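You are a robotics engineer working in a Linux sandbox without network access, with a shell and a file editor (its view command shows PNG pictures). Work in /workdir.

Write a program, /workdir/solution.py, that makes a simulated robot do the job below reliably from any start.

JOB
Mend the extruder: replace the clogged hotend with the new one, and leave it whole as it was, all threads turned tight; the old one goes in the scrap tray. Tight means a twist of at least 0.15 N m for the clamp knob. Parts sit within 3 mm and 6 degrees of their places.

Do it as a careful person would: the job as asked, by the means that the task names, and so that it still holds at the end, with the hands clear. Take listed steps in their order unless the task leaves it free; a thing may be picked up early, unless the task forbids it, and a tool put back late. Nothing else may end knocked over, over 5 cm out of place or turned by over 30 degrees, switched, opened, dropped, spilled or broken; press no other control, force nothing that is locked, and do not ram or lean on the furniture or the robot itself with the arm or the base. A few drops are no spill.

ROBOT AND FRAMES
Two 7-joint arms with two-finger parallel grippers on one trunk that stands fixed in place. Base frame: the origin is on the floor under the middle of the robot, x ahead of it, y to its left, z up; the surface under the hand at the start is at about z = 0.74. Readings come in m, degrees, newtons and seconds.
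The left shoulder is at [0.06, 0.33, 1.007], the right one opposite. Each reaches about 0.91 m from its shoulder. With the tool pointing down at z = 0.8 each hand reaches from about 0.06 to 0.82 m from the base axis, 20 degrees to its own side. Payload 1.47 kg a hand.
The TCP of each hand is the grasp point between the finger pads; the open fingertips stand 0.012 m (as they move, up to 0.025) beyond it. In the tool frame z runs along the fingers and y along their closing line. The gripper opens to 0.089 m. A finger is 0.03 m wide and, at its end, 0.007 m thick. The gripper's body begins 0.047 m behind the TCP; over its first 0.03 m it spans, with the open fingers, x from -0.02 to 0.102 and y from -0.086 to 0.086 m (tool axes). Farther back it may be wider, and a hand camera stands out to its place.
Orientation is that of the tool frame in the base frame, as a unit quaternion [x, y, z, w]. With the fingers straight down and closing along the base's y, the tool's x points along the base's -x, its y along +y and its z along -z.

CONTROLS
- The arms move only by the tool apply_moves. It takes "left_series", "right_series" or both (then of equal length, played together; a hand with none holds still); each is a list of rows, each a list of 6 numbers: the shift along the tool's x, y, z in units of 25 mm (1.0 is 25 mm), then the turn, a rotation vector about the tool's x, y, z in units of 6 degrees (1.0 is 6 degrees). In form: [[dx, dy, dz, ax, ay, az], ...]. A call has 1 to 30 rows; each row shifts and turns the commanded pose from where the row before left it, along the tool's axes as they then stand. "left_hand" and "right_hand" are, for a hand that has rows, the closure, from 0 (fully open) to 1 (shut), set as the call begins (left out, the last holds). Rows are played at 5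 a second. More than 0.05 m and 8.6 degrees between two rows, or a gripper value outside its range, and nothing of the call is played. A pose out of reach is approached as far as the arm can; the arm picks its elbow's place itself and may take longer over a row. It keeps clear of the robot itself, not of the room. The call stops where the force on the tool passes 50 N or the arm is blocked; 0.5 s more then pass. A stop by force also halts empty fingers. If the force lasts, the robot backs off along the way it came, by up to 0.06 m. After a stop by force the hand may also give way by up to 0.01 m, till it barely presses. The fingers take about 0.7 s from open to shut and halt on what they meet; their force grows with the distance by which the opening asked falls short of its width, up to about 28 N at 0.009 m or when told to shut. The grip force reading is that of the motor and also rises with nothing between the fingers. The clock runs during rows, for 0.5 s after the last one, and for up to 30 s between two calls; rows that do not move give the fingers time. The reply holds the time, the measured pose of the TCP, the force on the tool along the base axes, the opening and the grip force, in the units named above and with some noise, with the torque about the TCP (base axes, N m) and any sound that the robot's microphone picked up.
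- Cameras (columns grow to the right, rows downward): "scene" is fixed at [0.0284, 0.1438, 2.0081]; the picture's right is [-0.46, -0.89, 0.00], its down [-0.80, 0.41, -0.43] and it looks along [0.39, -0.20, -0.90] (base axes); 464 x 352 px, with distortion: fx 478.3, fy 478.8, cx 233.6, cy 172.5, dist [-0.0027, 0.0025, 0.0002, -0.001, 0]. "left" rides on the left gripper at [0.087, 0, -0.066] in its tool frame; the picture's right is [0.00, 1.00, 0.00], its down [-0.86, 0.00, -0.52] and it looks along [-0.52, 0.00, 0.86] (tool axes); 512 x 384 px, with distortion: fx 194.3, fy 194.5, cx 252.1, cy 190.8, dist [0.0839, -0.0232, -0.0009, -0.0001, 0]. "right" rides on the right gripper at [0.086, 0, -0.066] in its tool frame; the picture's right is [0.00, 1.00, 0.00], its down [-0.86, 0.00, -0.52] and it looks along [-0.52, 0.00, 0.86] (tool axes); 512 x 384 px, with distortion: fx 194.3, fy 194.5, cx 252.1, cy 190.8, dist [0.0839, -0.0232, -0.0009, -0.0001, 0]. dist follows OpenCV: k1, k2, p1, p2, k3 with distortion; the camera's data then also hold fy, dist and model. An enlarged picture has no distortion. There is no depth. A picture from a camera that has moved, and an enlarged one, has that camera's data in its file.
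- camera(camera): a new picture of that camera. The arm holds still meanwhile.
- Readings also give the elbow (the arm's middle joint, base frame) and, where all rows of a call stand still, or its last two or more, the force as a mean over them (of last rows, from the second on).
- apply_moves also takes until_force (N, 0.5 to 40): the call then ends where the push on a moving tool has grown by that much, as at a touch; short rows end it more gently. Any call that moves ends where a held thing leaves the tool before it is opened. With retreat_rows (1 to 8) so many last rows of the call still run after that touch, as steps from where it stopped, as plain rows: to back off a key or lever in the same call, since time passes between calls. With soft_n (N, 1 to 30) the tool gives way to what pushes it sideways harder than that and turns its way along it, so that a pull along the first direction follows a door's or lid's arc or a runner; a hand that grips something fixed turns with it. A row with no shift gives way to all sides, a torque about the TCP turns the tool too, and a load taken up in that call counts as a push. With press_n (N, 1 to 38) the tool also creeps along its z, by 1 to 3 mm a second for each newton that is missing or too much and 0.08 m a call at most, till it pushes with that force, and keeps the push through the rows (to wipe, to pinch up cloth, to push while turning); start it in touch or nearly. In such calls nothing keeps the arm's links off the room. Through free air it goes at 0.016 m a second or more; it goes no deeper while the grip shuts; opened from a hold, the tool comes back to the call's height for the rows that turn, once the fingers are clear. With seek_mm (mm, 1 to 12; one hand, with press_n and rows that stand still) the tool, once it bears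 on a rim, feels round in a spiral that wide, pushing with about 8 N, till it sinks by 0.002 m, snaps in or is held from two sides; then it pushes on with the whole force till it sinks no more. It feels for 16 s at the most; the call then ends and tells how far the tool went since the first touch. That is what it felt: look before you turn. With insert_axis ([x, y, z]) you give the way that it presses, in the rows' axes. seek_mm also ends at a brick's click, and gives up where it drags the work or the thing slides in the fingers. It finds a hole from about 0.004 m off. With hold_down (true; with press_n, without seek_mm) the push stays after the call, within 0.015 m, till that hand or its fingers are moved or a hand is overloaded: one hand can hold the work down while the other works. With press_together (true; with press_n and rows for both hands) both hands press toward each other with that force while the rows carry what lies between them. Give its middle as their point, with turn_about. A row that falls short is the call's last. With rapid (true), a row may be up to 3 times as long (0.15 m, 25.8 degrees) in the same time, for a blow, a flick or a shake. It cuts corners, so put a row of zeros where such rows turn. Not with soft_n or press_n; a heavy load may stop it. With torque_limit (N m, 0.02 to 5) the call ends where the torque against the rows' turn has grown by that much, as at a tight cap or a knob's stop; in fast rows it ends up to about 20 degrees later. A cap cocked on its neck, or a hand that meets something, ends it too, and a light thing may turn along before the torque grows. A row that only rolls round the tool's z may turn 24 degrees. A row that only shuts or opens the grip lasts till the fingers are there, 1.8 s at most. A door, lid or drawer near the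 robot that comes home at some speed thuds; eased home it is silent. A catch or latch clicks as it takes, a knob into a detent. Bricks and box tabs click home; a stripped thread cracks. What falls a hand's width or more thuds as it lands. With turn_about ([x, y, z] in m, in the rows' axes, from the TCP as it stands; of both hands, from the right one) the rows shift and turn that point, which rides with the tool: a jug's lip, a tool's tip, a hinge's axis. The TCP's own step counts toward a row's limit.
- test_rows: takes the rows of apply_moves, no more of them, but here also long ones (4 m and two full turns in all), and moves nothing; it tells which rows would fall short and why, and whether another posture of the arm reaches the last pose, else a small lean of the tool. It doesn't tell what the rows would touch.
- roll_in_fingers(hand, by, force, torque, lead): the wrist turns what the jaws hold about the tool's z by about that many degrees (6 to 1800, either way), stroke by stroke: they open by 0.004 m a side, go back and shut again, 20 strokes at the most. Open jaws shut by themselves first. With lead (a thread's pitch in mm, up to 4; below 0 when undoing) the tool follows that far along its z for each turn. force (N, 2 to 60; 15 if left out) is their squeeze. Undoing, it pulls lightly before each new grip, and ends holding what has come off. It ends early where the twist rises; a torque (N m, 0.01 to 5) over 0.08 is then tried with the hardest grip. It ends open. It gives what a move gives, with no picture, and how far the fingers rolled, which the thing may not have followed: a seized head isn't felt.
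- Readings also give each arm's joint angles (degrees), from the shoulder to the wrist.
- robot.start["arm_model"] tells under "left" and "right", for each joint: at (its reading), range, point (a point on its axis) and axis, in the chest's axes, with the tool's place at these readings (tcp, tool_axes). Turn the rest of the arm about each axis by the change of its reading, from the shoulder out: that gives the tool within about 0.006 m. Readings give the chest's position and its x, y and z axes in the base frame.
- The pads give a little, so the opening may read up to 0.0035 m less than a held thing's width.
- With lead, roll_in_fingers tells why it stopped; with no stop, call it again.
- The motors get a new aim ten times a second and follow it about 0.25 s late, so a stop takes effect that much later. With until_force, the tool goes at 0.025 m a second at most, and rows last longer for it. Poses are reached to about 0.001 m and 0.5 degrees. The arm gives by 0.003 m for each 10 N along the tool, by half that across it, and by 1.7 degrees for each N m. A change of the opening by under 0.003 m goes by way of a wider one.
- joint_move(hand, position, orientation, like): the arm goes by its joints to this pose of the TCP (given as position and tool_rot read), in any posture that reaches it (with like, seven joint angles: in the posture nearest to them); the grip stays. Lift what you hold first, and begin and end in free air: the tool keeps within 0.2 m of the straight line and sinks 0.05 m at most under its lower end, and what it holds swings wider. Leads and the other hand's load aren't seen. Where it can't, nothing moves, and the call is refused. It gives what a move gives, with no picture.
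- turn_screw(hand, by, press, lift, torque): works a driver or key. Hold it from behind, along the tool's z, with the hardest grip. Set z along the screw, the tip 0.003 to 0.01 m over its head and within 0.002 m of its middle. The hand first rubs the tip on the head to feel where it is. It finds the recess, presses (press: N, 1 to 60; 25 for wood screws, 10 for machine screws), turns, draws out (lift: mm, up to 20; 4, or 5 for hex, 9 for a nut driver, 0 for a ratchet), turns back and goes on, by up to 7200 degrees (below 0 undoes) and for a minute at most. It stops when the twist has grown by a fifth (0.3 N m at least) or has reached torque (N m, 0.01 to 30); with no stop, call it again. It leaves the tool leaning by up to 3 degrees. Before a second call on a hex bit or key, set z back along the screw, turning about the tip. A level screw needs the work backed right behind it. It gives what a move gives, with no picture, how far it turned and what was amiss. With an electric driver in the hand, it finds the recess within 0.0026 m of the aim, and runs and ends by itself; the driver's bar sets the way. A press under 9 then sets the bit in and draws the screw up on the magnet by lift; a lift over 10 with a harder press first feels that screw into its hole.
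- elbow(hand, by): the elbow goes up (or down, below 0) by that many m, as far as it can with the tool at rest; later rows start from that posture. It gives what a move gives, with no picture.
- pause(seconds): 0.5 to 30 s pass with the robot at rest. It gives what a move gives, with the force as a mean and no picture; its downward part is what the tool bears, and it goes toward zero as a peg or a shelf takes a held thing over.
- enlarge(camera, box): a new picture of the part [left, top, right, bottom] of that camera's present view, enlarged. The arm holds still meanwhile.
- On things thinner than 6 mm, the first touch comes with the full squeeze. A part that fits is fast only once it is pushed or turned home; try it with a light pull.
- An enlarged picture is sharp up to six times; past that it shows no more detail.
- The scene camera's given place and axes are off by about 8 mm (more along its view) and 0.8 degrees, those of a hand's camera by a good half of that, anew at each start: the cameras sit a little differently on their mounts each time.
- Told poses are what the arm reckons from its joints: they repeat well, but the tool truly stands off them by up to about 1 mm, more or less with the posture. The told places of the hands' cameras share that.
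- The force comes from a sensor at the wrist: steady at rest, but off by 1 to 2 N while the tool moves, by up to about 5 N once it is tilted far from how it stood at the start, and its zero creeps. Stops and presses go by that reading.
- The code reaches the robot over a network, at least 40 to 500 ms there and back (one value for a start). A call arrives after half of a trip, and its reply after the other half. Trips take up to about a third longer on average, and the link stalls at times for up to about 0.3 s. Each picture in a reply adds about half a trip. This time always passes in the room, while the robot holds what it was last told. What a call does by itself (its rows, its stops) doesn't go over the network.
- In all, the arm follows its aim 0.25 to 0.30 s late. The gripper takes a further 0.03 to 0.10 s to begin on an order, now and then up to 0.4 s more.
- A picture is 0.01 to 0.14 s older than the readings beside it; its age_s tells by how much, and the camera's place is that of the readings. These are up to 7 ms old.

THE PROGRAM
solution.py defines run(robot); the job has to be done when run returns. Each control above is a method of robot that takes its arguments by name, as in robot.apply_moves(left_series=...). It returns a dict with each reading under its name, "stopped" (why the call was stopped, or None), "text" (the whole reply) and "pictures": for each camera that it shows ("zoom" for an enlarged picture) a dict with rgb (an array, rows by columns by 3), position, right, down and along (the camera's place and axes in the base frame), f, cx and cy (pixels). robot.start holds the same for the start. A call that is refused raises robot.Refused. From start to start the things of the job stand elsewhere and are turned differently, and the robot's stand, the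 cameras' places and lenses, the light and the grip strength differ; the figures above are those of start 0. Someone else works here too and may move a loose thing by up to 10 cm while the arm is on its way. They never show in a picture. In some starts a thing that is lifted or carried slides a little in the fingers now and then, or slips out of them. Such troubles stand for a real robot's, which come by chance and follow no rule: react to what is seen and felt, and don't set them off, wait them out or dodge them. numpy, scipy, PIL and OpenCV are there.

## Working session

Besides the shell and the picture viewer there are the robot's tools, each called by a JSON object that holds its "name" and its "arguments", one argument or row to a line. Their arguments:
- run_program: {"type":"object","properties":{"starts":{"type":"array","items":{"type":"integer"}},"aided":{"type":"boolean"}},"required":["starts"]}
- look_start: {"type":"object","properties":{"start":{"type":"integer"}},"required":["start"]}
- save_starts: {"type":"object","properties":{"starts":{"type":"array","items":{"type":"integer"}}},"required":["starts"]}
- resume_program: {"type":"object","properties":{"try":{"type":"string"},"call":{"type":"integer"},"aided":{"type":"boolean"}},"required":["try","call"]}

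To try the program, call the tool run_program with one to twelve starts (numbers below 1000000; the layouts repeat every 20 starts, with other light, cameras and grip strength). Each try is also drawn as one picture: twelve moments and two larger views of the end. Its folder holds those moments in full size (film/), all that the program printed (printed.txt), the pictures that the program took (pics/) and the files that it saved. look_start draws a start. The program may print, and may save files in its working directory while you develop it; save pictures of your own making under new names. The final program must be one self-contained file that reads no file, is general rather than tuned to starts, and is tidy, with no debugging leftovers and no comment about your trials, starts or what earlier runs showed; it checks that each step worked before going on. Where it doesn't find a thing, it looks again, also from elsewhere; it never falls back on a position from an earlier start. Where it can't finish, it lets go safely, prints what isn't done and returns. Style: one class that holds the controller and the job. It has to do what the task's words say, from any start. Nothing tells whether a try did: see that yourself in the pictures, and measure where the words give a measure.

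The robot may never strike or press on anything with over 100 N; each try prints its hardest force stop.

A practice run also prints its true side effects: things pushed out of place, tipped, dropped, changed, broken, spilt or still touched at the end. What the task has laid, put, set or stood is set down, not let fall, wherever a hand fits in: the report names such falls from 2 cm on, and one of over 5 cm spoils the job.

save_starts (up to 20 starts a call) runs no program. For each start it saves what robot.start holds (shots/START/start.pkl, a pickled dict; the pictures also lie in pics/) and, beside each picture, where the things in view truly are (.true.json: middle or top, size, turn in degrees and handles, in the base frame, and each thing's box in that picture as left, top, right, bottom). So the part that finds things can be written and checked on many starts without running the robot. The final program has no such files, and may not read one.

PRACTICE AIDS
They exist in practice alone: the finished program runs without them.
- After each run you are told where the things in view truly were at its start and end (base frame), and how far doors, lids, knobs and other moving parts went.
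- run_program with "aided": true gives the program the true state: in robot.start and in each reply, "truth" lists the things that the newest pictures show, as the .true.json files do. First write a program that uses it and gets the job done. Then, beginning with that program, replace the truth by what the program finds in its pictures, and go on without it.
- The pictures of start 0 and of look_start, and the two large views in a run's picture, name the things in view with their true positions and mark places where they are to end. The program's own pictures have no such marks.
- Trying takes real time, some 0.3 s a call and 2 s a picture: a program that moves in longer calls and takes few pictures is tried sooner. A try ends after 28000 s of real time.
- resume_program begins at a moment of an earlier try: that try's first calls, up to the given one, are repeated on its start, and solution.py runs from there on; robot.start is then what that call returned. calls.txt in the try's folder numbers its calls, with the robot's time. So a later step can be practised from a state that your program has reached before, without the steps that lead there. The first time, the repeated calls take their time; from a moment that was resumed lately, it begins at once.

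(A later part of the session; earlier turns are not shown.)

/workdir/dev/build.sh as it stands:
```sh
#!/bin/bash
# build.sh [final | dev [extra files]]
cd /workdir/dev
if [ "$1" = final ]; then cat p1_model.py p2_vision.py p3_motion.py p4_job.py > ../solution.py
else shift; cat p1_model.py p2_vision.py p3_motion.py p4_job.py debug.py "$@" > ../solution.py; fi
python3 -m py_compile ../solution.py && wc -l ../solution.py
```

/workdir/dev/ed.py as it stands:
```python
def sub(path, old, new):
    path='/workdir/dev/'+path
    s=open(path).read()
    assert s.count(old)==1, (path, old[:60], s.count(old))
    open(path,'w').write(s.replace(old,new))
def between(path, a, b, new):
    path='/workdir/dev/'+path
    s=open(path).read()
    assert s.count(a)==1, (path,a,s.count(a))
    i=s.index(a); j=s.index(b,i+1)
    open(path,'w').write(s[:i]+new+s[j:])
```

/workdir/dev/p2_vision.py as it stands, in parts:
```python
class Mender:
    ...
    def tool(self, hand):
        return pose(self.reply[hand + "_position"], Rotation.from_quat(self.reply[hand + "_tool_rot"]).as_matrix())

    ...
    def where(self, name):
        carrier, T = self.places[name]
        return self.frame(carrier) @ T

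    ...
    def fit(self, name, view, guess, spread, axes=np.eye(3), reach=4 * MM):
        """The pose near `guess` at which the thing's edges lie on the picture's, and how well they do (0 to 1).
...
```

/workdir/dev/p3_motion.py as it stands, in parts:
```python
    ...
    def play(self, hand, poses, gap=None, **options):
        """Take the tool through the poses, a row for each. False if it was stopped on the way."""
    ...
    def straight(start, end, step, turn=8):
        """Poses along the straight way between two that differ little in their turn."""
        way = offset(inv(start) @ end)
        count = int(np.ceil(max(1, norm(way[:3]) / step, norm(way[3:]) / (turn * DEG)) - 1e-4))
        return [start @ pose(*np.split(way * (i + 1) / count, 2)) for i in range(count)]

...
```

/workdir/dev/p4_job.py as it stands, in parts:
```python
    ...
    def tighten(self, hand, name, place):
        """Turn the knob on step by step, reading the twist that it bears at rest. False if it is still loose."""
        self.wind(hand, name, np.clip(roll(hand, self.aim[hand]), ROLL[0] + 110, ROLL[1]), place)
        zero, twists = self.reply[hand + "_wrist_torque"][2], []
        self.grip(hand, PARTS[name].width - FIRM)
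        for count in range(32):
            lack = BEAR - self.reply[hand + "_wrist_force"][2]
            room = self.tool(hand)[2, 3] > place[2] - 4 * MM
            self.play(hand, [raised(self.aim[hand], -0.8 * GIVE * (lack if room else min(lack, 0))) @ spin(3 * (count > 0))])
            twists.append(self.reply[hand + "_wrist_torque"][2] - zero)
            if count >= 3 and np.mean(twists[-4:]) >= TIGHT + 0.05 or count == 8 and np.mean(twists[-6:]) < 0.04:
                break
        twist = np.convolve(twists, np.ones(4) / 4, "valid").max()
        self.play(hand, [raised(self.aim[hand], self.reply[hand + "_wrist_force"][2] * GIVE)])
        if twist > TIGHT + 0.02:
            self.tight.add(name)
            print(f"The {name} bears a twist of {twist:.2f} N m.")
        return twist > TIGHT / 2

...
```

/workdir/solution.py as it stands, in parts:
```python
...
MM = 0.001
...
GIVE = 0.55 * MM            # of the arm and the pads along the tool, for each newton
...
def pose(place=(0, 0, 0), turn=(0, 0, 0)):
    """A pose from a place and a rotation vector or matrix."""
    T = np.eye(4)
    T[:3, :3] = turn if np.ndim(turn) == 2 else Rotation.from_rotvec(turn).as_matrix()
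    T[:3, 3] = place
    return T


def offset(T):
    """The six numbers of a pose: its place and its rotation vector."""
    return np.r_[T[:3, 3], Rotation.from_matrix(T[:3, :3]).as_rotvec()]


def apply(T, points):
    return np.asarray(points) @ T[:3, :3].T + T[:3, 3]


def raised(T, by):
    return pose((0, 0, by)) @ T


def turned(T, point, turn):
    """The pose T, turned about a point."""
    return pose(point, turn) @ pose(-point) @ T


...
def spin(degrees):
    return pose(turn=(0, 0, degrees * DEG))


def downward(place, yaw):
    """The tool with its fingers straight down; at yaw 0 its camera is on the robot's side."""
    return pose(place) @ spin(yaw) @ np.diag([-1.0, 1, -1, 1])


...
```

```bash
cd /workdir/dev; awk 'length>120 {print FILENAME":"FNR": "length": "$0}' p1_model.py p2_vision.py p3_motion.py p4_job.py; cat debug.py; cat ed.py; python3 -m pyflakes --version; ls . ../runs | head -120
```

```text
p2_vision.py:314: 121:         return max((fit for fit in fits if fit.match > 0.6 and fit.cover > 0.3), key=lambda fit: fit.match, default=None)
p3_motion.py:48: 121:         a, b = (np.r_[T[:3, 3], yaw, offset(inv(downward(T[:3, 3], yaw)) @ T)[3:]] for T, yaw in zip((start, end), yaws))
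p4_job.py:174: 121:         part = pose(-closing * apply(inv(tool), middle)[1]) @ turned(part, middle, between(closing * (1, 1, 0), closing))
p4_job.py:330: 125:             self.play(hand, [raised(self.aim[hand], -0.8 * GIVE * (lack if room else min(lack, 0))) @ spin(3 * (count > 0))])
p4_job.py:394: 121:                 self.play(hand, self.straight(start, stand @ inv(self.where("body")) @ start, 4 * MM, 4), until_force=10)


# ======================= development only =======================
import builtins, pickle, time, traceback

LOG = open("log.txt", "w")


def print(*a):
    builtins.print(*a, file=LOG, flush=True)
    if a and str(a[0])[:1] not in " <>":
        builtins.print(*a)


class Spy:
    def __init__(self, robot):
        self.inner, self.n, self.start, self.Refused = robot, 0, robot.start, robot.Refused
        self.truth = {}
        self.clock = robot.start.get("clock", 0)

    def __getattr__(self, name):
        def call(**kw):
            if self.clock > 1100:
                raise SystemError("dev clock cap")
            r = getattr(self.inner, name)(**kw)
            self.n += 1
            self.clock = r.get("clock", self.clock)
            if r.get("truth") is not None:
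                self.truth = r["truth"]
            if name not in ("enlarge", "camera"):
                h = "left" if "left_series" in kw or kw.get("hand") == "left" else "right"
                opts = {k: (len(v) if "series" in k else np.round(v, 3).tolist() if isinstance(v, (float, list)) else v) for k, v in kw.items()}
                f = lambda k, d=2, s=1: np.round(np.array(r.get(h + k, np.nan)) * s, d).tolist()
                print(f"  #{self.n} t{self.clock:.0f} {name[:5]} {opts} p{f('_position', 1, 1000)} j7 {r.get(h + '_joint angles', [0] * 7)[6]} ely {r.get(h + '_elbow', [0] * 3)[1]:.2f} F{f('_wrist_force', 1)} Tz{f('_wrist_torque', 3)} gap{f('_finger_gap', 1, 1000)}/{f('_finger_force', 0)}",
                      f"mean{f('_mean force')}" if h + "_mean force" in r else "", f"STOP {r['stopped']}" if r["stopped"] else "",
                      *[l for l in r["text"].splitlines() if "sound" in l.lower() or "heard" in l.lower()])
            return r
        return call


def show(T):
    e = Rotation.from_matrix(T[:3, :3]).as_euler("ZYX", degrees=True)
    return f"[{T[0,3]*1e3:.1f} {T[1,3]*1e3:.1f} {T[2,3]*1e3:.1f} | {e[0]:.1f} {e[1]:.1f} {e[2]:.1f}]"


def overlay(m, view, name, T):
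    img = getattr(view, "img", None)
    if img is None:
        img = view.img = np.ascontiguousarray(view.rgb[..., ::-1])
    group = [(s, T @ f) for s, f in m.with_parts(name)]
    e = m.edges(view, group[:1], group[1:] + m.surroundings(name, view), MM)
    if e is not None:
        for (u, v), miss, st in zip(m.project(view, e.points)[0], e.miss, e.strength):
            good = abs(miss) < max(0.5 * MM, e.pixel) and st > 0.3
            cv2.circle(img, (int(round(u)), int(round(v))), 1, (0, 255, 0) if good else (255, 0, 255), -1)
    return img


def instrument():
    plain = {k: getattr(Mender, k) for k in dir(Mender) if not k.startswith("__")}
    depth = [0]

    def view_from(self, hand, picture):
        view = plain["view_from"](self, hand, picture)
        view.rgb, view.n = picture["rgb"], getattr(self.robot, "n", 0)
        if SAVE_VIEWS:
            pickle.dump(dict(pic={k: v for k, v in picture.items() if k != "rgb"}, png=cv2.imencode(".png", picture["rgb"])[1], hand=hand, state=state(self), truth=self.robot.truth), open(f"v{view.n:03d}{hand[0]}.pkl", "wb"))
        return view

    def report(self, tag, name, view, fit):
        if fit is None:
            print(f"  {tag} {name} #{view.n}: none")
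            cv2.imwrite(f"o{view.n:03d}.jpg", getattr(view, "img", view.rgb[..., ::-1]))
            return
        print(f"  {tag} {name} #{view.n}: edge {fit.edge:.2f} cover {fit.cover:.2f} {show(fit.T)}")
        cv2.imwrite(f"o{view.n:03d}.jpg", overlay(self, view, name, fit.T))

    def nested(key):
        def f(self, name, view, *a, **k):
            depth[0] += 1
            t = time.process_time()
            try:
                r = plain[key](self, name, view, *a, **k)
            finally:
                depth[0] -= 1
            if depth[0] == 0:
                report(self, f"{key}({time.process_time() - t:.1f}s)", name, view, r)
            return r
        return f

    def traced(key):
        def f(self, *a, **k):
            if key == "holds":
                r = plain[key](self, *a, **k)
                if not r:
                    print("LOST", *a, f"(after call {self.robot.n})")
                return r
            if key == "find":
                print("FIND", *a, f"(after call {self.robot.n})")
            print(f"> {key}", *[x for x in a if isinstance(x, (str, int, float))], f"(after call {self.robot.n})")
            if key in CHECKPOINTS:
                pickle.dump(state(self), open(f"state{self.robot.n:03d}.pkl", "wb"))
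            r = plain[key](self, *a, **k)
            if key == "solve_camera":
                print("  camera", a[0], np.round(offset(self.error[a[0]]) / UNITS, 2), round(r * 1000, 2))
            if key == "see_held":
                s = offset(self.places[a[1]][1] @ PARTS[a[1]].hold) / UNITS
                if not r or s[2] > 2.5 or norm(s[3:5]) > 3:
                    print("SLID", a[1], r, np.round(s).astype(int), f"(call {self.robot.n})")
            if isinstance(r, (bool, float, str, np.floating, np.bool_)):
                print(f"< {key} {r}")
            return r
        return f

    def play(self, hand, poses, *a, **k):
        r = plain["play"](self, hand, poses, *a, **k)
        d = self.tool(hand) @ inv(poses[-1])
        print("       off aim", np.round((self.tool(hand) - poses[-1])[:3, 3] * 1e3, 2), np.round(offset(d)[3:] / DEG, 2))
        return r

    Mender.view_from, Mender.play = view_from, play
    for key in ("fit", "search", "best_fit"):
        if key in plain:
            setattr(Mender, key, nested(key))
    for key in TRACED:
        if key in plain:
            setattr(Mender, key, traced(key))


def state(m):
    return {k: v for k, v in m.__dict__.items() if k not in ("robot", "reply")} | {"reply": {k: v for k, v in m.reply.items() if k not in ("pictures", "arm_model", "truth")}}


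SAVE_VIEWS = True
CHECKPOINTS = ("bring", "screw_on", "tighten")
TRACED = CHECKPOINTS + ("survey", "calibrate", "solve_camera", "find", "spot", "come_to", "see", "pick", "unscrew", "put", "set_aside", "scrap", "seat", "line_up", "lower", "is_at", "put_back", "holds", "see_held")
instrument()
plain_run = globals().get("run")


def run(robot):
    try:
        (globals().get("experiment") or plain_run)(Spy(robot))
    except Exception:
        print(traceback.format_exc())
def sub(path, old, new):
    path='/workdir/dev/'+path
    s=open(path).read()
    assert s.count(old)==1, (path, old[:60], s.count(old))
    open(path,'w').write(s.replace(old,new))
def between(path, a, b, new):
    path='/workdir/dev/'+path
    s=open(path).read()
    assert s.count(a)==1, (path,a,s.count(a))
    i=s.index(a); j=s.index(b,i+1)
    open(path,'w').write(s[:i]+new+s[j:])
.:
base.py
build.sh
c.pkl
calib.py
debug.py
e1.py
e2.py
e3.py
e4.py
ed.py
exp.py
kcal.py
kin.py
log.sh
model.py
mont.py
moves.py
off.py
p1_model.py
p2_vision.py
p3_motion.py
p4_job.py
proto.py
reg.py
slides.py
stats.py
t1.py
t10.py
t11.py
t12.py
t13.py
t14.py
t15.py
t16.py
t2.py
t3.py
t4.py
t5.py
t6.py
t7.py
t8.py
t9.py
tmp.png
top.py
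tr.py
x1.py
x4.py
x5.py

../runs:
002_start15
003_start6
004_start6
005_start6
006_start0
006_start1
006_start13
006_start2
006_start3
006_start4
006_start5
006_start7
006_start8
006_start9
007_start0
007_start3
007_start7
007_start9
008_start0
008_start1
008_start2
008_start3
009_start0
009_start1
009_start7
009_start9
010_start0
010_start1
010_start2
010_start4
010_start5
010_start6
010_start7
010_start8
011_start1
012_start23
012_start24
012_start27
012_start29
012_start30
012_start31
012_start32
012_start33
012_start34
012_start35
012_start36
012_start38
013_start27
013_start32
013_start33
013_start37
013_start38
013_start39
013_start40
013_start41
014_start37
015_start37
015_start38
015_start39
015_start42
015_start43
015_start44
015_start45
015_start46
015_start47
015_start48
015_start49
015_start50
016_start51
python3.13: No module named pyflakes
```

```bash
cd /workdir/dev; cat > /tmp/e.py <<'EOF'
import sys; sys.path.insert(0,'/workdir/dev')
from ed import *
sub('p2_vision.py','''        return max((fit for fit in fits if fit.match > 0.6 and fit.cover > 0.3), key=lambda fit: fit.match, default=None)
''','''        fits = [fit for fit in fits if fit.match > 0.6 and fit.cover > 0.3]
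        return max(fits, key=lambda fit: fit.match, default=None)
''')
sub('p3_motion.py','''        a, b = (np.r_[T[:3, 3], yaw, offset(inv(downward(T[:3, 3], yaw)) @ T)[3:]] for T, yaw in zip((start, end), yaws))
''','''        a, b = (np.r_[T[:3, 3], yaw, offset(inv(downward(T[:3, 3], yaw)) @ T)[3:]]
                for T, yaw in zip((start, end), yaws))
''')
sub('p4_job.py','''        part = pose(-closing * apply(inv(tool), middle)[1]) @ turned(part, middle, between(closing * (1, 1, 0), closing))
''','''        part = turned(part, middle, between(closing * (1, 1, 0), closing))
        part = pose(-closing * apply(inv(tool), middle)[1]) @ part
''')
sub('p4_job.py','''            room = self.tool(hand)[2, 3] > place[2] - 4 * MM
            self.play(hand, [raised(self.aim[hand], -0.8 * GIVE * (lack if room else min(lack, 0))) @ spin(3 * (count > 0))])
''','''            lack = lack if self.tool(hand)[2, 3] > place[2] - 4 * MM else min(lack, 0)
            self.play(hand, [raised(self.aim[hand], -0.8 * GIVE * lack) @ spin(3 * (count > 0))])
''')
sub('p4_job.py','''                self.play(hand, self.straight(start, stand @ inv(self.where("body")) @ start, 4 * MM, 4), until_force=10)
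''','''                end = stand @ inv(self.where("body")) @ start
                self.play(hand, self.straight(start, end, 4 * MM, 4), until_force=10)
''')
EOF
python3 /tmp/e.py && ./build.sh final && awk 'length>120' ../solution.py; cp ../solution.py ../keep/v016final.py
```

```text
1269 ../solution.py
```

{"name": "run_program", "arguments": {
  "starts": [63,64,65,66,67,68,69,70,71,72,73,74],
  "aided": false
}}

```text
start 63: the program ran to its end; ended at 592 s after 269 calls; force stops 0; side effects: none; picture: runs/017_start63/film.png
truly, at the start (base frame, m): extruder body middle [0.559, -0.193, 0.761], turned -153.0 degrees; new hotend middle [0.467, -0.035, 0.751], turned -97.0 degrees; hotend clamp middle [0.553, -0.182, 0.765], turned -153.0 degrees; fan shroud middle [0.544, -0.163, 0.766], turned -153.0 degrees; clamp knob middle [0.579, -0.168, 0.787], turned -153.0 degrees; clamp knob middle [0.528, -0.195, 0.787], turned -153.0 degrees; clogged hotend middle [0.541, -0.157, 0.759], turned -153.0 degrees; scrap top [0.44, 0.083, 0.744], turned -57.0 degrees; scrap tray middle [0.44, 0.083, 0.754], turned -57.0 degrees; plug-in relay middle [0.516, 0.325, 0.764], turned -90.0 degrees; leaflet middle [0.82, -0.098, 0.873], turned -97.0 degrees; terminal plug middle [0.564, 0.344, 0.759], turned -90.0 degrees; blade fuse middle [0.516, 0.37, 0.759], turned -90.0 degrees
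truly, at the end (base frame, m): extruder body middle [0.559, -0.193, 0.761], turned -152.0 degrees; new hotend middle [0.541, -0.159, 0.759], turned -152.0 degrees; hotend clamp middle [0.554, -0.183, 0.765], turned -153.0 degrees; fan shroud middle [0.544, -0.164, 0.766], turned -153.0 degrees; clamp knob middle [0.579, -0.169, 0.787], turned 140.0 degrees; clamp knob middle [0.528, -0.196, 0.787], turned 153.0 degrees; clogged hotend middle [0.44, 0.085, 0.755], turned -112.0 degrees; scrap top [0.44, 0.083, 0.744], turned -57.0 degrees; leaflet middle [0.82, -0.098, 0.873], turned -97.0 degrees; scrap tray middle [0.44, 0.083, 0.754], turned -57.0 degrees; blade fuse middle [0.516, 0.415, 0.759], turned -90.0 degrees; blade fuse middle [0.516, 0.37, 0.759], turned -90.0 degrees; plug-in relay middle [0.516, 0.325, 0.764], turned -90.0 degrees; terminal plug middle [0.564, 0.396, 0.759], turned -90.0 degrees; parts stand middle [0.54, 0.37, 0.748], turned -90.0 degrees; terminal plug middle [0.564, 0.344, 0.759], turned -90.0 degrees
The left knob bears a twist of 0.21 N m.
The right knob bears a twist of 0.21 N m.
The extruder is mended, and the old hotend lies in the scrap tray.

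start 64: the program ran to its end; ended at 618 s after 275 calls; force stops 0; side effects: none; picture: runs/017_start64/film.png
truly, at the start (base frame, m): extruder body middle [0.628, -0.088, 0.761], turned -19.0 degrees; new hotend middle [0.415, -0.01, 0.751], turned 65.0 degrees; hotend clamp middle [0.624, -0.1, 0.765], turned -19.0 degrees; fan shroud middle [0.617, -0.12, 0.766], turned -19.0 degrees; clamp knob middle [0.596, -0.09, 0.787], turned -19.0 degrees; clamp knob middle [0.651, -0.109, 0.787], turned -19.0 degrees; clogged hotend middle [0.615, -0.125, 0.759], turned -19.0 degrees; scrap top [0.525, 0.18, 0.744], turned -90.0 degrees; scrap tray middle [0.525, 0.18, 0.754], turned -90.0 degrees; plug-in relay middle [0.516, 0.325, 0.764], turned -90.0 degrees; blade fuse middle [0.516, 0.37, 0.759], turned -90.0 degrees; terminal plug middle [0.564, 0.344, 0.759], turned -90.0 degrees; parts stand middle [0.54, 0.37, 0.748], turned -90.0 degrees; blade fuse middle [0.516, 0.415, 0.759], turned -90.0 degrees; terminal plug middle [0.564, 0.396, 0.759], turned -90.0 degrees; thumb nut middle [0.661, 0.34, 0.751], turned 90.0 degrees
truly, at the end (base frame, m): extruder body middle [0.628, -0.087, 0.761], turned -19.0 degrees; new hotend middle [0.615, -0.125, 0.759], turned -19.0 degrees; hotend clamp middle [0.624, -0.099, 0.765], turned -19.0 degrees; fan shroud middle [0.616, -0.119, 0.766], turned -19.0 degrees; clamp knob middle [0.596, -0.09, 0.787], turned 150.0 degrees; clamp knob middle [0.651, -0.108, 0.787], turned -94.0 degrees; clogged hotend middle [0.52, 0.177, 0.755], turned -150.0 degrees; scrap top [0.525, 0.18, 0.744], turned -90.0 degrees; leaflet middle [0.861, -0.064, 0.873], turned -90.0 degrees; blade fuse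 middle [0.516, 0.415, 0.759], turned -90.0 degrees; blade fuse middle [0.516, 0.37, 0.759], turned -90.0 degrees; plug-in relay middle [0.516, 0.325, 0.764], turned -90.0 degrees; scrap tray middle [0.525, 0.18, 0.754], turned -90.0 degrees; terminal plug middle [0.564, 0.396, 0.759], turned -90.0 degrees; parts stand middle [0.54, 0.37, 0.748], turned -90.0 degrees; terminal plug middle [0.564, 0.344, 0.759], turned -90.0 degrees
The left knob bears a twist of 0.21 N m.
The right knob bears a twist of 0.20 N m.
The extruder is mended, and the old hotend lies in the scrap tray.

start 65: the program ran to its end; ended at 656 s after 264 calls; force stops 0; side effects: none; picture: runs/017_start65/film.png
truly, at the start (base frame, m): extruder body middle [0.532, -0.161, 0.761], turned -127.0 degrees; new hotend middle [0.576, 0.057, 0.751], turned -29.0 degrees; hotend clamp middle [0.522, -0.154, 0.765], turned -127.0 degrees; fan shroud middle [0.504, -0.141, 0.766], turned -127.0 degrees; clamp knob middle [0.539, -0.131, 0.787], turned -127.0 degrees; clamp knob middle [0.504, -0.177, 0.787], turned -127.0 degrees; clogged hotend middle [0.5, -0.137, 0.759], turned -127.0 degrees; scrap top [0.525, 0.18, 0.744], turned -90.0 degrees; scrap tray middle [0.525, 0.18, 0.754], turned -90.0 degrees; plug-in relay middle [0.516, 0.325, 0.764], turned -90.0 degrees; terminal plug middle [0.564, 0.344, 0.759], turned -90.0 degrees; blade fuse middle [0.516, 0.37, 0.759], turned -90.0 degrees; thumb nut middle [0.661, 0.34, 0.751], turned 90.0 degrees; parts stand middle [0.54, 0.37, 0.748], turned -90.0 degrees; terminal plug middle [0.564, 0.396, 0.759], turned -90.0 degrees; blade fuse middle [0.516, 0.415, 0.759], turned -90.0 degrees
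truly, at the end (base frame, m): extruder body middle [0.531, -0.161, 0.761], turned -127.0 degrees; new hotend middle [0.5, -0.137, 0.759], turned -127.0 degrees; hotend clamp middle [0.521, -0.154, 0.765], turned -127.0 degrees; fan shroud middle [0.505, -0.141, 0.766], turned -127.0 degrees; clamp knob middle [0.539, -0.13, 0.787], turned 141.0 degrees; clamp knob middle [0.504, -0.176, 0.787], turned 157.0 degrees; clogged hotend middle [0.517, 0.183, 0.755], turned -149.0 degrees; scrap top [0.525, 0.18, 0.744], turned -90.0 degrees; leaflet middle [0.821, -0.118, 0.873], turned -103.0 degrees; blade fuse middle [0.516, 0.415, 0.759], turned -90.0 degrees; blade fuse middle [0.516, 0.37, 0.759], turned -90.0 degrees; plug-in relay middle [0.516, 0.325, 0.764], turned -90.0 degrees; scrap tray middle [0.525, 0.18, 0.754], turned -90.0 degrees; terminal plug middle [0.564, 0.396, 0.759], turned -90.0 degrees; parts stand middle [0.54, 0.37, 0.748], turned -90.0 degrees; terminal plug middle [0.564, 0.344, 0.759], turned -90.0 degrees
The left knob bears a twist of 0.21 N m.
The right knob bears a twist of 0.21 N m.
The extruder is mended, and the old hotend lies in the scrap tray.

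start 66: the program ran to its end; ended at 664 s after 289 calls; force stops 0; side effects: none; picture: runs/017_start66/film.png
truly, at the start (base frame, m): extruder body middle [0.469, -0.126, 0.761], turned -93.0 degrees; new hotend middle [0.48, 0.108, 0.751], turned 91.0 degrees; hotend clamp middle [0.457, -0.125, 0.765], turned -93.0 degrees; fan shroud middle [0.435, -0.124, 0.766], turned -93.0 degrees; clamp knob middle [0.458, -0.096, 0.787], turned -93.0 degrees; clamp knob middle [0.456, -0.154, 0.787], turned -93.0 degrees; clogged hotend middle [0.43, -0.124, 0.759], turned -93.0 degrees; scrap top [0.607, 0.03, 0.744], turned 91.0 degrees; plug-in relay middle [0.516, 0.325, 0.764], turned -90.0 degrees; scrap tray middle [0.607, 0.03, 0.754], turned 91.0 degrees; terminal plug middle [0.564, 0.344, 0.759], turned -90.0 degrees; blade fuse middle [0.516, 0.37, 0.759], turned -90.0 degrees; parts stand middle [0.54, 0.37, 0.748], turned -90.0 degrees; terminal plug middle [0.564, 0.396, 0.759], turned -90.0 degrees; blade fuse middle [0.516, 0.415, 0.759], turned -90.0 degrees; thumb nut middle [0.661, 0.34, 0.751], turned 90.0 degrees
truly, at the end (base frame, m): extruder body middle [0.469, -0.126, 0.761], turned -93.0 degrees; new hotend middle [0.43, -0.123, 0.759], turned -93.0 degrees; hotend clamp middle [0.457, -0.125, 0.765], turned -93.0 degrees; fan shroud middle [0.436, -0.125, 0.766], turned -93.0 degrees; clamp knob middle [0.459, -0.096, 0.787], turned 145.0 degrees; clamp knob middle [0.455, -0.154, 0.787], turned -157.0 degrees; clogged hotend middle [0.6, 0.033, 0.755], turned -87.0 degrees; scrap top [0.607, 0.03, 0.744], turned 91.0 degrees; scrap tray middle [0.607, 0.03, 0.754], turned 91.0 degrees; blade fuse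 middle [0.516, 0.415, 0.759], turned -90.0 degrees; blade fuse middle [0.516, 0.37, 0.759], turned -90.0 degrees; plug-in relay middle [0.516, 0.325, 0.764], turned -90.0 degrees; terminal plug middle [0.564, 0.396, 0.759], turned -90.0 degrees; parts stand middle [0.54, 0.37, 0.748], turned -90.0 degrees; terminal plug middle [0.564, 0.344, 0.759], turned -90.0 degrees; leaflet middle [0.812, -0.075, 0.873], turned -94.0 degrees
The left knob bears a twist of 0.22 N m.
The right knob bears a twist of 0.22 N m.
The extruder is mended, and the old hotend lies in the scrap tray.

start 67: the program ran to its end; ended at 819 s after 332 calls; force stops 0; side effects: none; picture: runs/017_start67/film.png
truly, at the start (base frame, m): extruder body middle [0.623, -0.154, 0.761], turned -27.0 degrees; new hotend middle [0.666, 0.0, 0.751], turned 166.0 degrees; hotend clamp middle [0.618, -0.165, 0.765], turned -27.0 degrees; fan shroud middle [0.608, -0.185, 0.766], turned -27.0 degrees; clamp knob middle [0.592, -0.152, 0.787], turned -27.0 degrees; clamp knob middle [0.644, -0.178, 0.787], turned -27.0 degrees; clogged hotend middle [0.605, -0.19, 0.759], turned -27.0 degrees; scrap top [0.575, 0.18, 0.744], turned -90.0 degrees; scrap tray middle [0.575, 0.18, 0.754], turned -90.0 degrees; plug-in relay middle [0.566, 0.325, 0.764], turned -90.0 degrees; blade fuse middle [0.566, 0.37, 0.759], turned -90.0 degrees; terminal plug middle [0.614, 0.344, 0.759], turned -90.0 degrees; parts stand middle [0.59, 0.37, 0.748], turned -90.0 degrees; blade fuse middle [0.566, 0.415, 0.759], turned -90.0 degrees; terminal plug middle [0.614, 0.396, 0.759], turned -90.0 degrees
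truly, at the end (base frame, m): extruder body middle [0.624, -0.154, 0.761], turned -27.0 degrees; new hotend middle [0.605, -0.189, 0.759], turned -27.0 degrees; hotend clamp middle [0.618, -0.164, 0.765], turned -27.0 degrees; fan shroud middle [0.609, -0.184, 0.766], turned -27.0 degrees; clamp knob middle [0.592, -0.152, 0.787], turned 136.0 degrees; clamp knob middle [0.644, -0.178, 0.787], turned -37.0 degrees; clogged hotend middle [0.575, 0.178, 0.755], turned -6.0 degrees; scrap top [0.575, 0.18, 0.744], turned -90.0 degrees; leaflet middle [0.811, -0.038, 0.873], turned -90.0 degrees; plug-in relay middle [0.566, 0.325, 0.764], turned -90.0 degrees; parts stand middle [0.59, 0.37, 0.748], turned -90.0 degrees; terminal plug middle [0.614, 0.344, 0.759], turned -90.0 degrees; scrap tray middle [0.575, 0.18, 0.754], turned -90.0 degrees
The left knob bears a twist of 0.20 N m.
The right knob bears a twist of 0.21 N m.
The extruder is mended, and the old hotend lies in the scrap tray.

start 68: the program ran to its end; ended at 721 s after 300 calls; force stops 0; side effects: none; picture: runs/017_start68/film.png
truly, at the start (base frame, m): extruder body middle [0.684, -0.086, 0.761], turned -109.0 degrees; new hotend middle [0.555, -0.057, 0.751], turned 130.0 degrees; hotend clamp middle [0.672, -0.082, 0.765], turned -109.0 degrees; fan shroud middle [0.652, -0.075, 0.766], turned -109.0 degrees; clamp knob middle [0.682, -0.054, 0.787], turned -109.0 degrees; clamp knob middle [0.663, -0.109, 0.787], turned -109.0 degrees; clogged hotend middle [0.647, -0.073, 0.759], turned -109.0 degrees; scrap top [0.622, 0.107, 0.744], turned 131.0 degrees; plug-in relay middle [0.566, 0.275, 0.764], turned -90.0 degrees; scrap tray middle [0.622, 0.107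, 0.754], turned 131.0 degrees; blade fuse middle [0.566, 0.32, 0.759], turned -90.0 degrees; terminal plug middle [0.614, 0.294, 0.759], turned -90.0 degrees; leaflet middle [0.883, -0.066, 0.873], turned -83.0 degrees; parts stand middle [0.59, 0.32, 0.748], turned -90.0 degrees; blade fuse middle [0.566, 0.365, 0.759], turned -90.0 degrees; terminal plug middle [0.614, 0.346, 0.759], turned -90.0 degrees
truly, at the end (base frame, m): extruder body middle [0.684, -0.087, 0.761], turned -109.0 degrees; new hotend middle [0.646, -0.074, 0.759], turned -109.0 degrees; hotend clamp middle [0.672, -0.083, 0.765], turned -109.0 degrees; fan shroud middle [0.652, -0.077, 0.766], turned -107.0 degrees; clamp knob middle [0.682, -0.056, 0.787], turned 143.0 degrees; clamp knob middle [0.663, -0.11, 0.787], turned -165.0 degrees; clogged hotend middle [0.618, 0.104, 0.755], turned -76.0 degrees; scrap top [0.622, 0.107, 0.744], turned 131.0 degrees; scrap tray middle [0.622, 0.107, 0.754], turned 131.0 degrees; leaflet middle [0.883, -0.066, 0.873], turned -83.0 degrees; blade fuse middle [0.566, 0.365, 0.759], turned -90.0 degrees; blade fuse middle [0.566, 0.32, 0.759], turned -90.0 degrees; plug-in relay middle [0.566, 0.275, 0.764], turned -90.0 degrees; terminal plug middle [0.614, 0.294, 0.759], turned -90.0 degrees; thumb nut middle [0.711, 0.29, 0.751], turned 90.0 degrees; terminal plug middle [0.614, 0.346, 0.759], turned -90.0 degrees
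The left knob bears a twist of 0.21 N m.
The right knob bears a twist of 0.21 N m.
The extruder is mended, and the old hotend lies in the scrap tray.

start 69: the program ran to its end; ended at 647 s after 297 calls; force stops 0; side effects: none; picture: runs/017_start69/film.png
truly, at the start (base frame, m): extruder body middle [0.719, -0.132, 0.761], turned -89.0 degrees; new hotend middle [0.661, 0.019, 0.751], turned 148.0 degrees; hotend clamp middle [0.707, -0.133, 0.765], turned -89.0 degrees; fan shroud middle [0.685, -0.133, 0.766], turned -89.0 degrees; clamp knob middle [0.706, -0.104, 0.787], turned -89.0 degrees; clamp knob middle [0.707, -0.162, 0.787], turned -89.0 degrees; clogged hotend middle [0.679, -0.133, 0.759], turned -89.0 degrees; scrap top [0.675, 0.18, 0.744], turned -90.0 degrees; scrap tray middle [0.675, 0.18, 0.754], turned -90.0 degrees; plug-in relay middle [0.666, 0.325, 0.764], turned -90.0 degrees; blade fuse middle [0.666, 0.37, 0.759], turned -90.0 degrees
truly, at the end (base frame, m): extruder body middle [0.719, -0.132, 0.761], turned -89.0 degrees; new hotend middle [0.679, -0.133, 0.759], turned -90.0 degrees; hotend clamp middle [0.707, -0.132, 0.765], turned -89.0 degrees; fan shroud middle [0.685, -0.132, 0.766], turned -90.0 degrees; clamp knob middle [0.706, -0.103, 0.787], turned 150.0 degrees; clamp knob middle [0.706, -0.161, 0.787], turned -156.0 degrees; clogged hotend middle [0.673, 0.177, 0.755], turned -38.0 degrees; scrap top [0.675, 0.18, 0.744], turned -90.0 degrees; leaflet middle [0.958, 0.035, 0.873], turned -73.0 degrees; scrap tray middle [0.675, 0.18, 0.754], turned -90.0 degrees; blade fuse middle [0.666, 0.415, 0.759], turned -90.0 degrees; blade fuse middle [0.666, 0.37, 0.759], turned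 -90.0 degrees; plug-in relay middle [0.666, 0.325, 0.764], turned -90.0 degrees
The left knob bears a twist of 0.23 N m.
The right knob bears a twist of 0.21 N m.
The extruder is mended, and the old hotend lies in the scrap tray.

start 70: the program ran to its end; ended at 657 s after 292 calls; force stops 0; side effects: none; picture: runs/017_start70/film.png
truly, at the start (base frame, m): extruder body middle [0.55, -0.281, 0.761], turned -99.0 degrees; new hotend middle [0.406, -0.17, 0.751], turned 48.0 degrees; hotend clamp middle [0.538, -0.279, 0.765], turned -99.0 degrees; fan shroud middle [0.516, -0.276, 0.766], turned -99.0 degrees; clamp knob middle [0.542, -0.251, 0.787], turned -99.0 degrees; clamp knob middle [0.533, -0.308, 0.787], turned -99.0 degrees; clogged hotend middle [0.511, -0.275, 0.759], turned -99.0 degrees; scrap top [0.572, -0.065, 0.744], turned 54.0 degrees; scrap tray middle [0.572, -0.065, 0.754], turned 54.0 degrees; plug-in relay middle [0.516, 0.175, 0.764], turned -90.0 degrees; terminal plug middle [0.564, 0.194, 0.759], turned -90.0 degrees; blade fuse middle [0.516, 0.22, 0.759], turned -90.0 degrees; parts stand middle [0.54, 0.22, 0.748], turned -90.0 degrees; terminal plug middle [0.564, 0.246, 0.759], turned -90.0 degrees; blade fuse middle [0.516, 0.265, 0.759], turned -90.0 degrees; thumb nut middle [0.661, 0.19, 0.751], turned 90.0 degrees
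truly, at the end (base frame, m): extruder body middle [0.55, -0.28, 0.761], turned -100.0 degrees; new hotend middle [0.511, -0.272, 0.759], turned -100.0 degrees; hotend clamp middle [0.538, -0.277, 0.765], turned -99.0 degrees; fan shroud middle [0.517, -0.275, 0.766], turned -99.0 degrees; clamp knob middle [0.543, -0.249, 0.787], turned 77.0 degrees; clamp knob middle [0.533, -0.306, 0.787], turned -112.0 degrees; clogged hotend middle [0.57, -0.068, 0.755], turned -77.0 degrees; scrap top [0.572, -0.065, 0.744], turned 54.0 degrees; scrap tray middle [0.572, -0.065, 0.754], turned 54.0 degrees; leaflet middle [0.812, -0.108, 0.873], turned -102.0 degrees; blade fuse middle [0.516, 0.265, 0.759], turned -90.0 degrees; blade fuse middle [0.516, 0.22, 0.759], turned -90.0 degrees; terminal plug middle [0.564, 0.246, 0.759], turned -90.0 degrees; plug-in relay middle [0.516, 0.175, 0.764], turned -90.0 degrees; parts stand middle [0.54, 0.22, 0.748], turned -90.0 degrees; terminal plug middle [0.564, 0.194, 0.759], turned -90.0 degrees
The left knob bears a twist of 0.20 N m.
The right knob bears a twist of 0.21 N m.
The extruder is mended, and the old hotend lies in the scrap tray.

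start 71: the program ran to its end; ended at 621 s after 272 calls; force stops 0; side effects: none; picture: runs/017_start71/film.png
truly, at the start (base frame, m): extruder body middle [0.593, -0.252, 0.761], turned -7.0 degrees; new hotend middle [0.689, -0.229, 0.751], turned 89.0 degrees; hotend clamp middle [0.591, -0.264, 0.765], turned -7.0 degrees; fan shroud middle [0.589, -0.286, 0.766], turned -7.0 degrees; clamp knob middle [0.563, -0.261, 0.787], turned -7.0 degrees; clamp knob middle [0.62, -0.268, 0.787], turned -7.0 degrees; clogged hotend middle [0.588, -0.291, 0.759], turned -7.0 degrees; scrap top [0.606, -0.014, 0.744], turned 125.0 degrees; plug-in relay middle [0.566, 0.175, 0.764], turned -90.0 degrees; scrap tray middle [0.606, -0.014, 0.754], turned 125.0 degrees; blade fuse middle [0.566, 0.22, 0.759], turned -90.0 degrees; terminal plug middle [0.614, 0.194, 0.759], turned -90.0 degrees; blade fuse middle [0.566, 0.265, 0.759], turned -90.0 degrees; parts stand middle [0.59, 0.22, 0.748], turned -90.0 degrees; terminal plug middle [0.614, 0.246, 0.759], turned -90.0 degrees
truly, at the end (base frame, m): extruder body middle [0.594, -0.252, 0.761], turned -6.0 degrees; new hotend middle [0.59, -0.292, 0.759], turned -7.0 degrees; hotend clamp middle [0.593, -0.265, 0.765], turned -7.0 degrees; fan shroud middle [0.59, -0.286, 0.766], turned -7.0 degrees; clamp knob middle [0.564, -0.262, 0.787], turned 109.0 degrees; clamp knob middle [0.622, -0.268, 0.787], turned -74.0 degrees; clogged hotend middle [0.616, -0.02, 0.755], turned 32.0 degrees; scrap top [0.606, -0.014, 0.744], turned 125.0 degrees; leaflet middle [0.881, -0.286, 0.873], turned -80.0 degrees; scrap tray middle [0.606, -0.014, 0.754], turned 125.0 degrees; blade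 fuse middle [0.566, 0.265, 0.759], turned -90.0 degrees; blade fuse middle [0.566, 0.22, 0.759], turned -90.0 degrees; terminal plug middle [0.614, 0.246, 0.759], turned -90.0 degrees; plug-in relay middle [0.566, 0.175, 0.764], turned -90.0 degrees; parts stand middle [0.59, 0.22, 0.748], turned -90.0 degrees; stepper driver middle [0.613, 0.62, 0.756], turned -83.0 degrees
The left knob bears a twist of 0.21 N m.
The right knob bears a twist of 0.21 N m.
The extruder is mended, and the old hotend lies in the scrap tray.

start 72: the program ran to its end; ended at 760 s after 300 calls; force stops 0; side effects: none; picture: runs/017_start72/film.png
truly, at the start (base frame, m): extruder body middle [0.651, -0.197, 0.761], turned -73.0 degrees; new hotend middle [0.522, -0.132, 0.751], turned 174.0 degrees; hotend clamp middle [0.639, -0.201, 0.765], turned -73.0 degrees; fan shroud middle [0.619, -0.208, 0.766], turned -73.0 degrees; clamp knob middle [0.631, -0.173, 0.787], turned -73.0 degrees; clamp knob middle [0.648, -0.229, 0.787], turned -73.0 degrees; clogged hotend middle [0.613, -0.209, 0.759], turned -73.0 degrees; scrap top [0.625, 0.08, 0.744], turned -90.0 degrees; plug-in relay middle [0.616, 0.225, 0.764], turned -90.0 degrees; scrap tray middle [0.625, 0.08, 0.754], turned -90.0 degrees; blade fuse middle [0.616, 0.27, 0.759], turned -90.0 degrees; terminal plug middle [0.664, 0.244, 0.759], turned -90.0 degrees; blade fuse middle [0.616, 0.315, 0.759], turned -90.0 degrees; parts stand middle [0.64, 0.27, 0.748], turned -90.0 degrees; terminal plug middle [0.664, 0.296, 0.759], turned -90.0 degrees; thumb nut middle [0.761, 0.24, 0.751], turned 90.0 degrees
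truly, at the end (base frame, m): extruder body middle [0.651, -0.197, 0.761], turned -73.0 degrees; new hotend middle [0.613, -0.208, 0.759], turned -74.0 degrees; hotend clamp middle [0.639, -0.2, 0.765], turned -74.0 degrees; fan shroud middle [0.619, -0.206, 0.766], turned -74.0 degrees; clamp knob middle [0.63, -0.173, 0.787], turned 136.0 degrees; clamp knob middle [0.647, -0.228, 0.787], turned 150.0 degrees; clogged hotend middle [0.623, 0.084, 0.755], turned -160.0 degrees; scrap top [0.625, 0.08, 0.744], turned -90.0 degrees; scrap tray middle [0.625, 0.08, 0.754], turned -90.0 degrees; leaflet middle [0.963, -0.064, 0.873], turned -89.0 degrees; blade fuse middle [0.616, 0.315, 0.759], turned -90.0 degrees; blade fuse middle [0.616, 0.27, 0.759], turned -90.0 degrees; plug-in relay middle [0.616, 0.225, 0.764], turned -90.0 degrees; terminal plug middle [0.664, 0.296, 0.759], turned -90.0 degrees; parts stand middle [0.64, 0.27, 0.748], turned -90.0 degrees
The left knob bears a twist of 0.21 N m.
The right knob bears a twist of 0.21 N m.
The extruder is mended, and the old hotend lies in the scrap tray.

start 73: the program ran to its end; ended at 723 s after 284 calls; force stops 0; side effects: none; picture: runs/017_start73/film.png
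truly, at the start (base frame, m): extruder body middle [0.701, -0.083, 0.761], turned -74.0 degrees; new hotend middle [0.513, -0.061, 0.751], turned 150.0 degrees; hotend clamp middle [0.689, -0.087, 0.765], turned -74.0 degrees; fan shroud middle [0.669, -0.093, 0.766], turned -74.0 degrees; clamp knob middle [0.681, -0.059, 0.787], turned -74.0 degrees; clamp knob middle [0.697, -0.115, 0.787], turned -74.0 degrees; clogged hotend middle [0.663, -0.095, 0.759], turned -74.0 degrees; scrap top [0.625, 0.18, 0.744], turned -90.0 degrees; scrap tray middle [0.625, 0.18, 0.754], turned -90.0 degrees; plug-in relay middle [0.616, 0.325, 0.764], turned -90.0 degrees; blade fuse middle [0.616, 0.37, 0.759], turned -90.0 degrees; terminal plug middle [0.664, 0.344, 0.759], turned -90.0 degrees; blade fuse middle [0.616, 0.415, 0.759], turned -90.0 degrees; parts stand middle [0.64, 0.37, 0.748], turned -90.0 degrees; terminal plug middle [0.664, 0.396, 0.759], turned -90.0 degrees
truly, at the end (base frame, m): extruder body middle [0.701, -0.082, 0.761], turned -75.0 degrees; new hotend middle [0.663, -0.092, 0.759], turned -75.0 degrees; hotend clamp middle [0.689, -0.086, 0.765], turned -74.0 degrees; fan shroud middle [0.668, -0.092, 0.766], turned -74.0 degrees; clamp knob middle [0.682, -0.058, 0.787], turned 132.0 degrees; clamp knob middle [0.697, -0.113, 0.787], turned 49.0 degrees; clogged hotend middle [0.622, 0.176, 0.755], turned -42.0 degrees; scrap top [0.625, 0.18, 0.744], turned -90.0 degrees; leaflet middle [0.914, -0.156, 0.873], turned -91.0 degrees; scrap tray middle [0.625, 0.18, 0.754], turned -90.0 degrees; blade fuse middle [0.616, 0.415, 0.759], turned -90.0 degrees; blade fuse middle [0.616, 0.37, 0.759], turned -90.0 degrees; plug-in relay middle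 [0.616, 0.325, 0.764], turned -90.0 degrees; parts stand middle [0.64, 0.37, 0.748], turned -90.0 degrees; terminal plug middle [0.664, 0.396, 0.759], turned -90.0 degrees; terminal plug middle [0.664, 0.344, 0.759], turned -90.0 degrees
The left knob bears a twist of 0.22 N m.
The right knob bears a twist of 0.22 N m.
The extruder is mended, and the old hotend lies in the scrap tray.

start 74: the program ran to its end; ended at 653 s after 274 calls; force stops 0; side effects: none; picture: runs/017_start74/film.png
truly, at the start (base frame, m): extruder body middle [0.575, -0.043, 0.761], turned -85.0 degrees; new hotend middle [0.554, 0.045, 0.751], turned -99.0 degrees; hotend clamp middle [0.562, -0.045, 0.765], turned -85.0 degrees; fan shroud middle [0.541, -0.046, 0.766], turned -85.0 degrees; clamp knob middle [0.56, -0.016, 0.787], turned -85.0 degrees; clamp knob middle [0.564, -0.073, 0.787], turned -85.0 degrees; clogged hotend middle [0.535, -0.047, 0.759], turned -85.0 degrees; scrap top [0.471, 0.152, 0.744], turned -99.0 degrees; scrap tray middle [0.471, 0.152, 0.754], turned -99.0 degrees; plug-in relay middle [0.516, 0.325, 0.764], turned -90.0 degrees; blade fuse middle [0.516, 0.37, 0.759], turned -90.0 degrees; terminal plug middle [0.564, 0.344, 0.759], turned -90.0 degrees; parts stand middle [0.54, 0.37, 0.748], turned -90.0 degrees
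truly, at the end (base frame, m): extruder body middle [0.574, -0.043, 0.761], turned -86.0 degrees; new hotend middle [0.534, -0.046, 0.759], turned -85.0 degrees; hotend clamp middle [0.561, -0.044, 0.765], turned -85.0 degrees; fan shroud middle [0.54, -0.046, 0.766], turned -85.0 degrees; clamp knob middle [0.559, -0.015, 0.787], turned 151.0 degrees; clamp knob middle [0.564, -0.073, 0.787], turned 135.0 degrees; clogged hotend middle [0.468, 0.15, 0.755], turned -65.0 degrees; scrap top [0.471, 0.152, 0.744], turned -99.0 degrees; scrap tray middle [0.471, 0.152, 0.754], turned -99.0 degrees; leaflet middle [0.808, 0.017, 0.873], turned -98.0 degrees; blade fuse middle [0.516, 0.415, 0.759], turned -90.0 degrees; blade fuse middle [0.516, 0.37, 0.759], turned -90.0 degrees; plug-in relay middle [0.516, 0.325, 0.764], turned -90.0 degrees; terminal plug middle [0.564, 0.396, 0.759], turned -90.0 degrees; parts stand middle [0.54, 0.37, 0.748], turned -90.0 degrees; terminal plug middle [0.564, 0.344, 0.759], turned -90.0 degrees
The left knob bears a twist of 0.21 N m.
The right knob bears a twist of 0.21 N m.
The extruder is mended, and the old hotend lies in the scrap tray.
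```

```bash
cd /workdir; cmp solution.py keep/v016final.py && echo same; ls runs/017_start67 runs/017_start67/film; head -c 1500 runs/017_start67/calls.txt; cat runs/017_start67/printed.txt
```

```text
same
runs/017_start67:
calls.txt
film
film.png
pics
printed.txt
solution.py

runs/017_start67/film:
00_0s.png
01_26s.png
02_62s.png
03_106s.png
04_149s.png
05_197s.png
06_271s.png
07_336s.png
08_422s.png
09_524s.png
10_686s.png
11_819s.png
1 0.3 s camera
2 1.1 s enlarge
3 2.6 s camera
4 3.4 s enlarge
5 4.7 s camera
6 5.3 s enlarge
7 9.7 s apply_moves
8 15.0 s apply_moves
9 17.7 s joint_move
10 19.6 s apply_moves
11 19.9 s enlarge
12 20.9 s camera
13 23.5 s apply_moves
14 23.9 s enlarge
15 26.1 s camera
16 28.7 s apply_moves
17 29.1 s enlarge
18 31.2 s camera
19 33.9 s apply_moves
20 34.3 s enlarge
21 36.4 s camera
22 41.4 s apply_moves
23 41.7 s enlarge
24 44.2 s apply_moves
25 45.9 s apply_moves
26 50.4 s apply_moves
27 54.7 s apply_moves
28 61.6 s apply_moves
29 65.9 s apply_moves
30 73.0 s apply_moves
31 77.1 s apply_moves
32 84.3 s apply_moves
33 88.3 s apply_moves
34 95.2 s apply_moves
35 99.3 s apply_moves
36 106.4 s apply_moves
37 110.4 s apply_moves
38 117.3 s apply_moves
39 121.4 s apply_moves
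40 122.8 s pause
41 129.6 s apply_moves
42 130.9 s apply_moves
43 132.2 s pause
44 133.3 s apply_moves
45 135.3 s apply_moves
46 138.5 s apply_moves
47 138.9 s enlarge
48 142.0 s apply_moves
49 143.3 s apply_moves
50 149.0 s apply_moves
51 150.9 s joint_move
52 155.6 s apply_moves
53 156.0 s enlarge
54 161.4 s apply_moves
55 161.8 s enlarge
56 164.3 s apply_moves
57 165.9 s apply_moves
58 173.0 s apply_moves
59 177.2 s apply_moves
60 181.9 s apply_moves
61 186.0 s apply_moves
62 193.1 s apply_moves
63 197.2 s apply_moves
64 204.0 s apply_moves
65 208.1 s apply_moves
66 215.0 s apply_moves
67 219.1 s apply_moves
68 226.0 s apply_moves
69 230.2 s apply_moves
70 237.1 s apply_moves
71 241.2 s apply_moves
72 242.6 s The left knob bears a twist of 0.20 N m.
The right knob bears a twist of 0.21 N m.
The extruder is mended, and the old hotend lies in the scrap tray.
```

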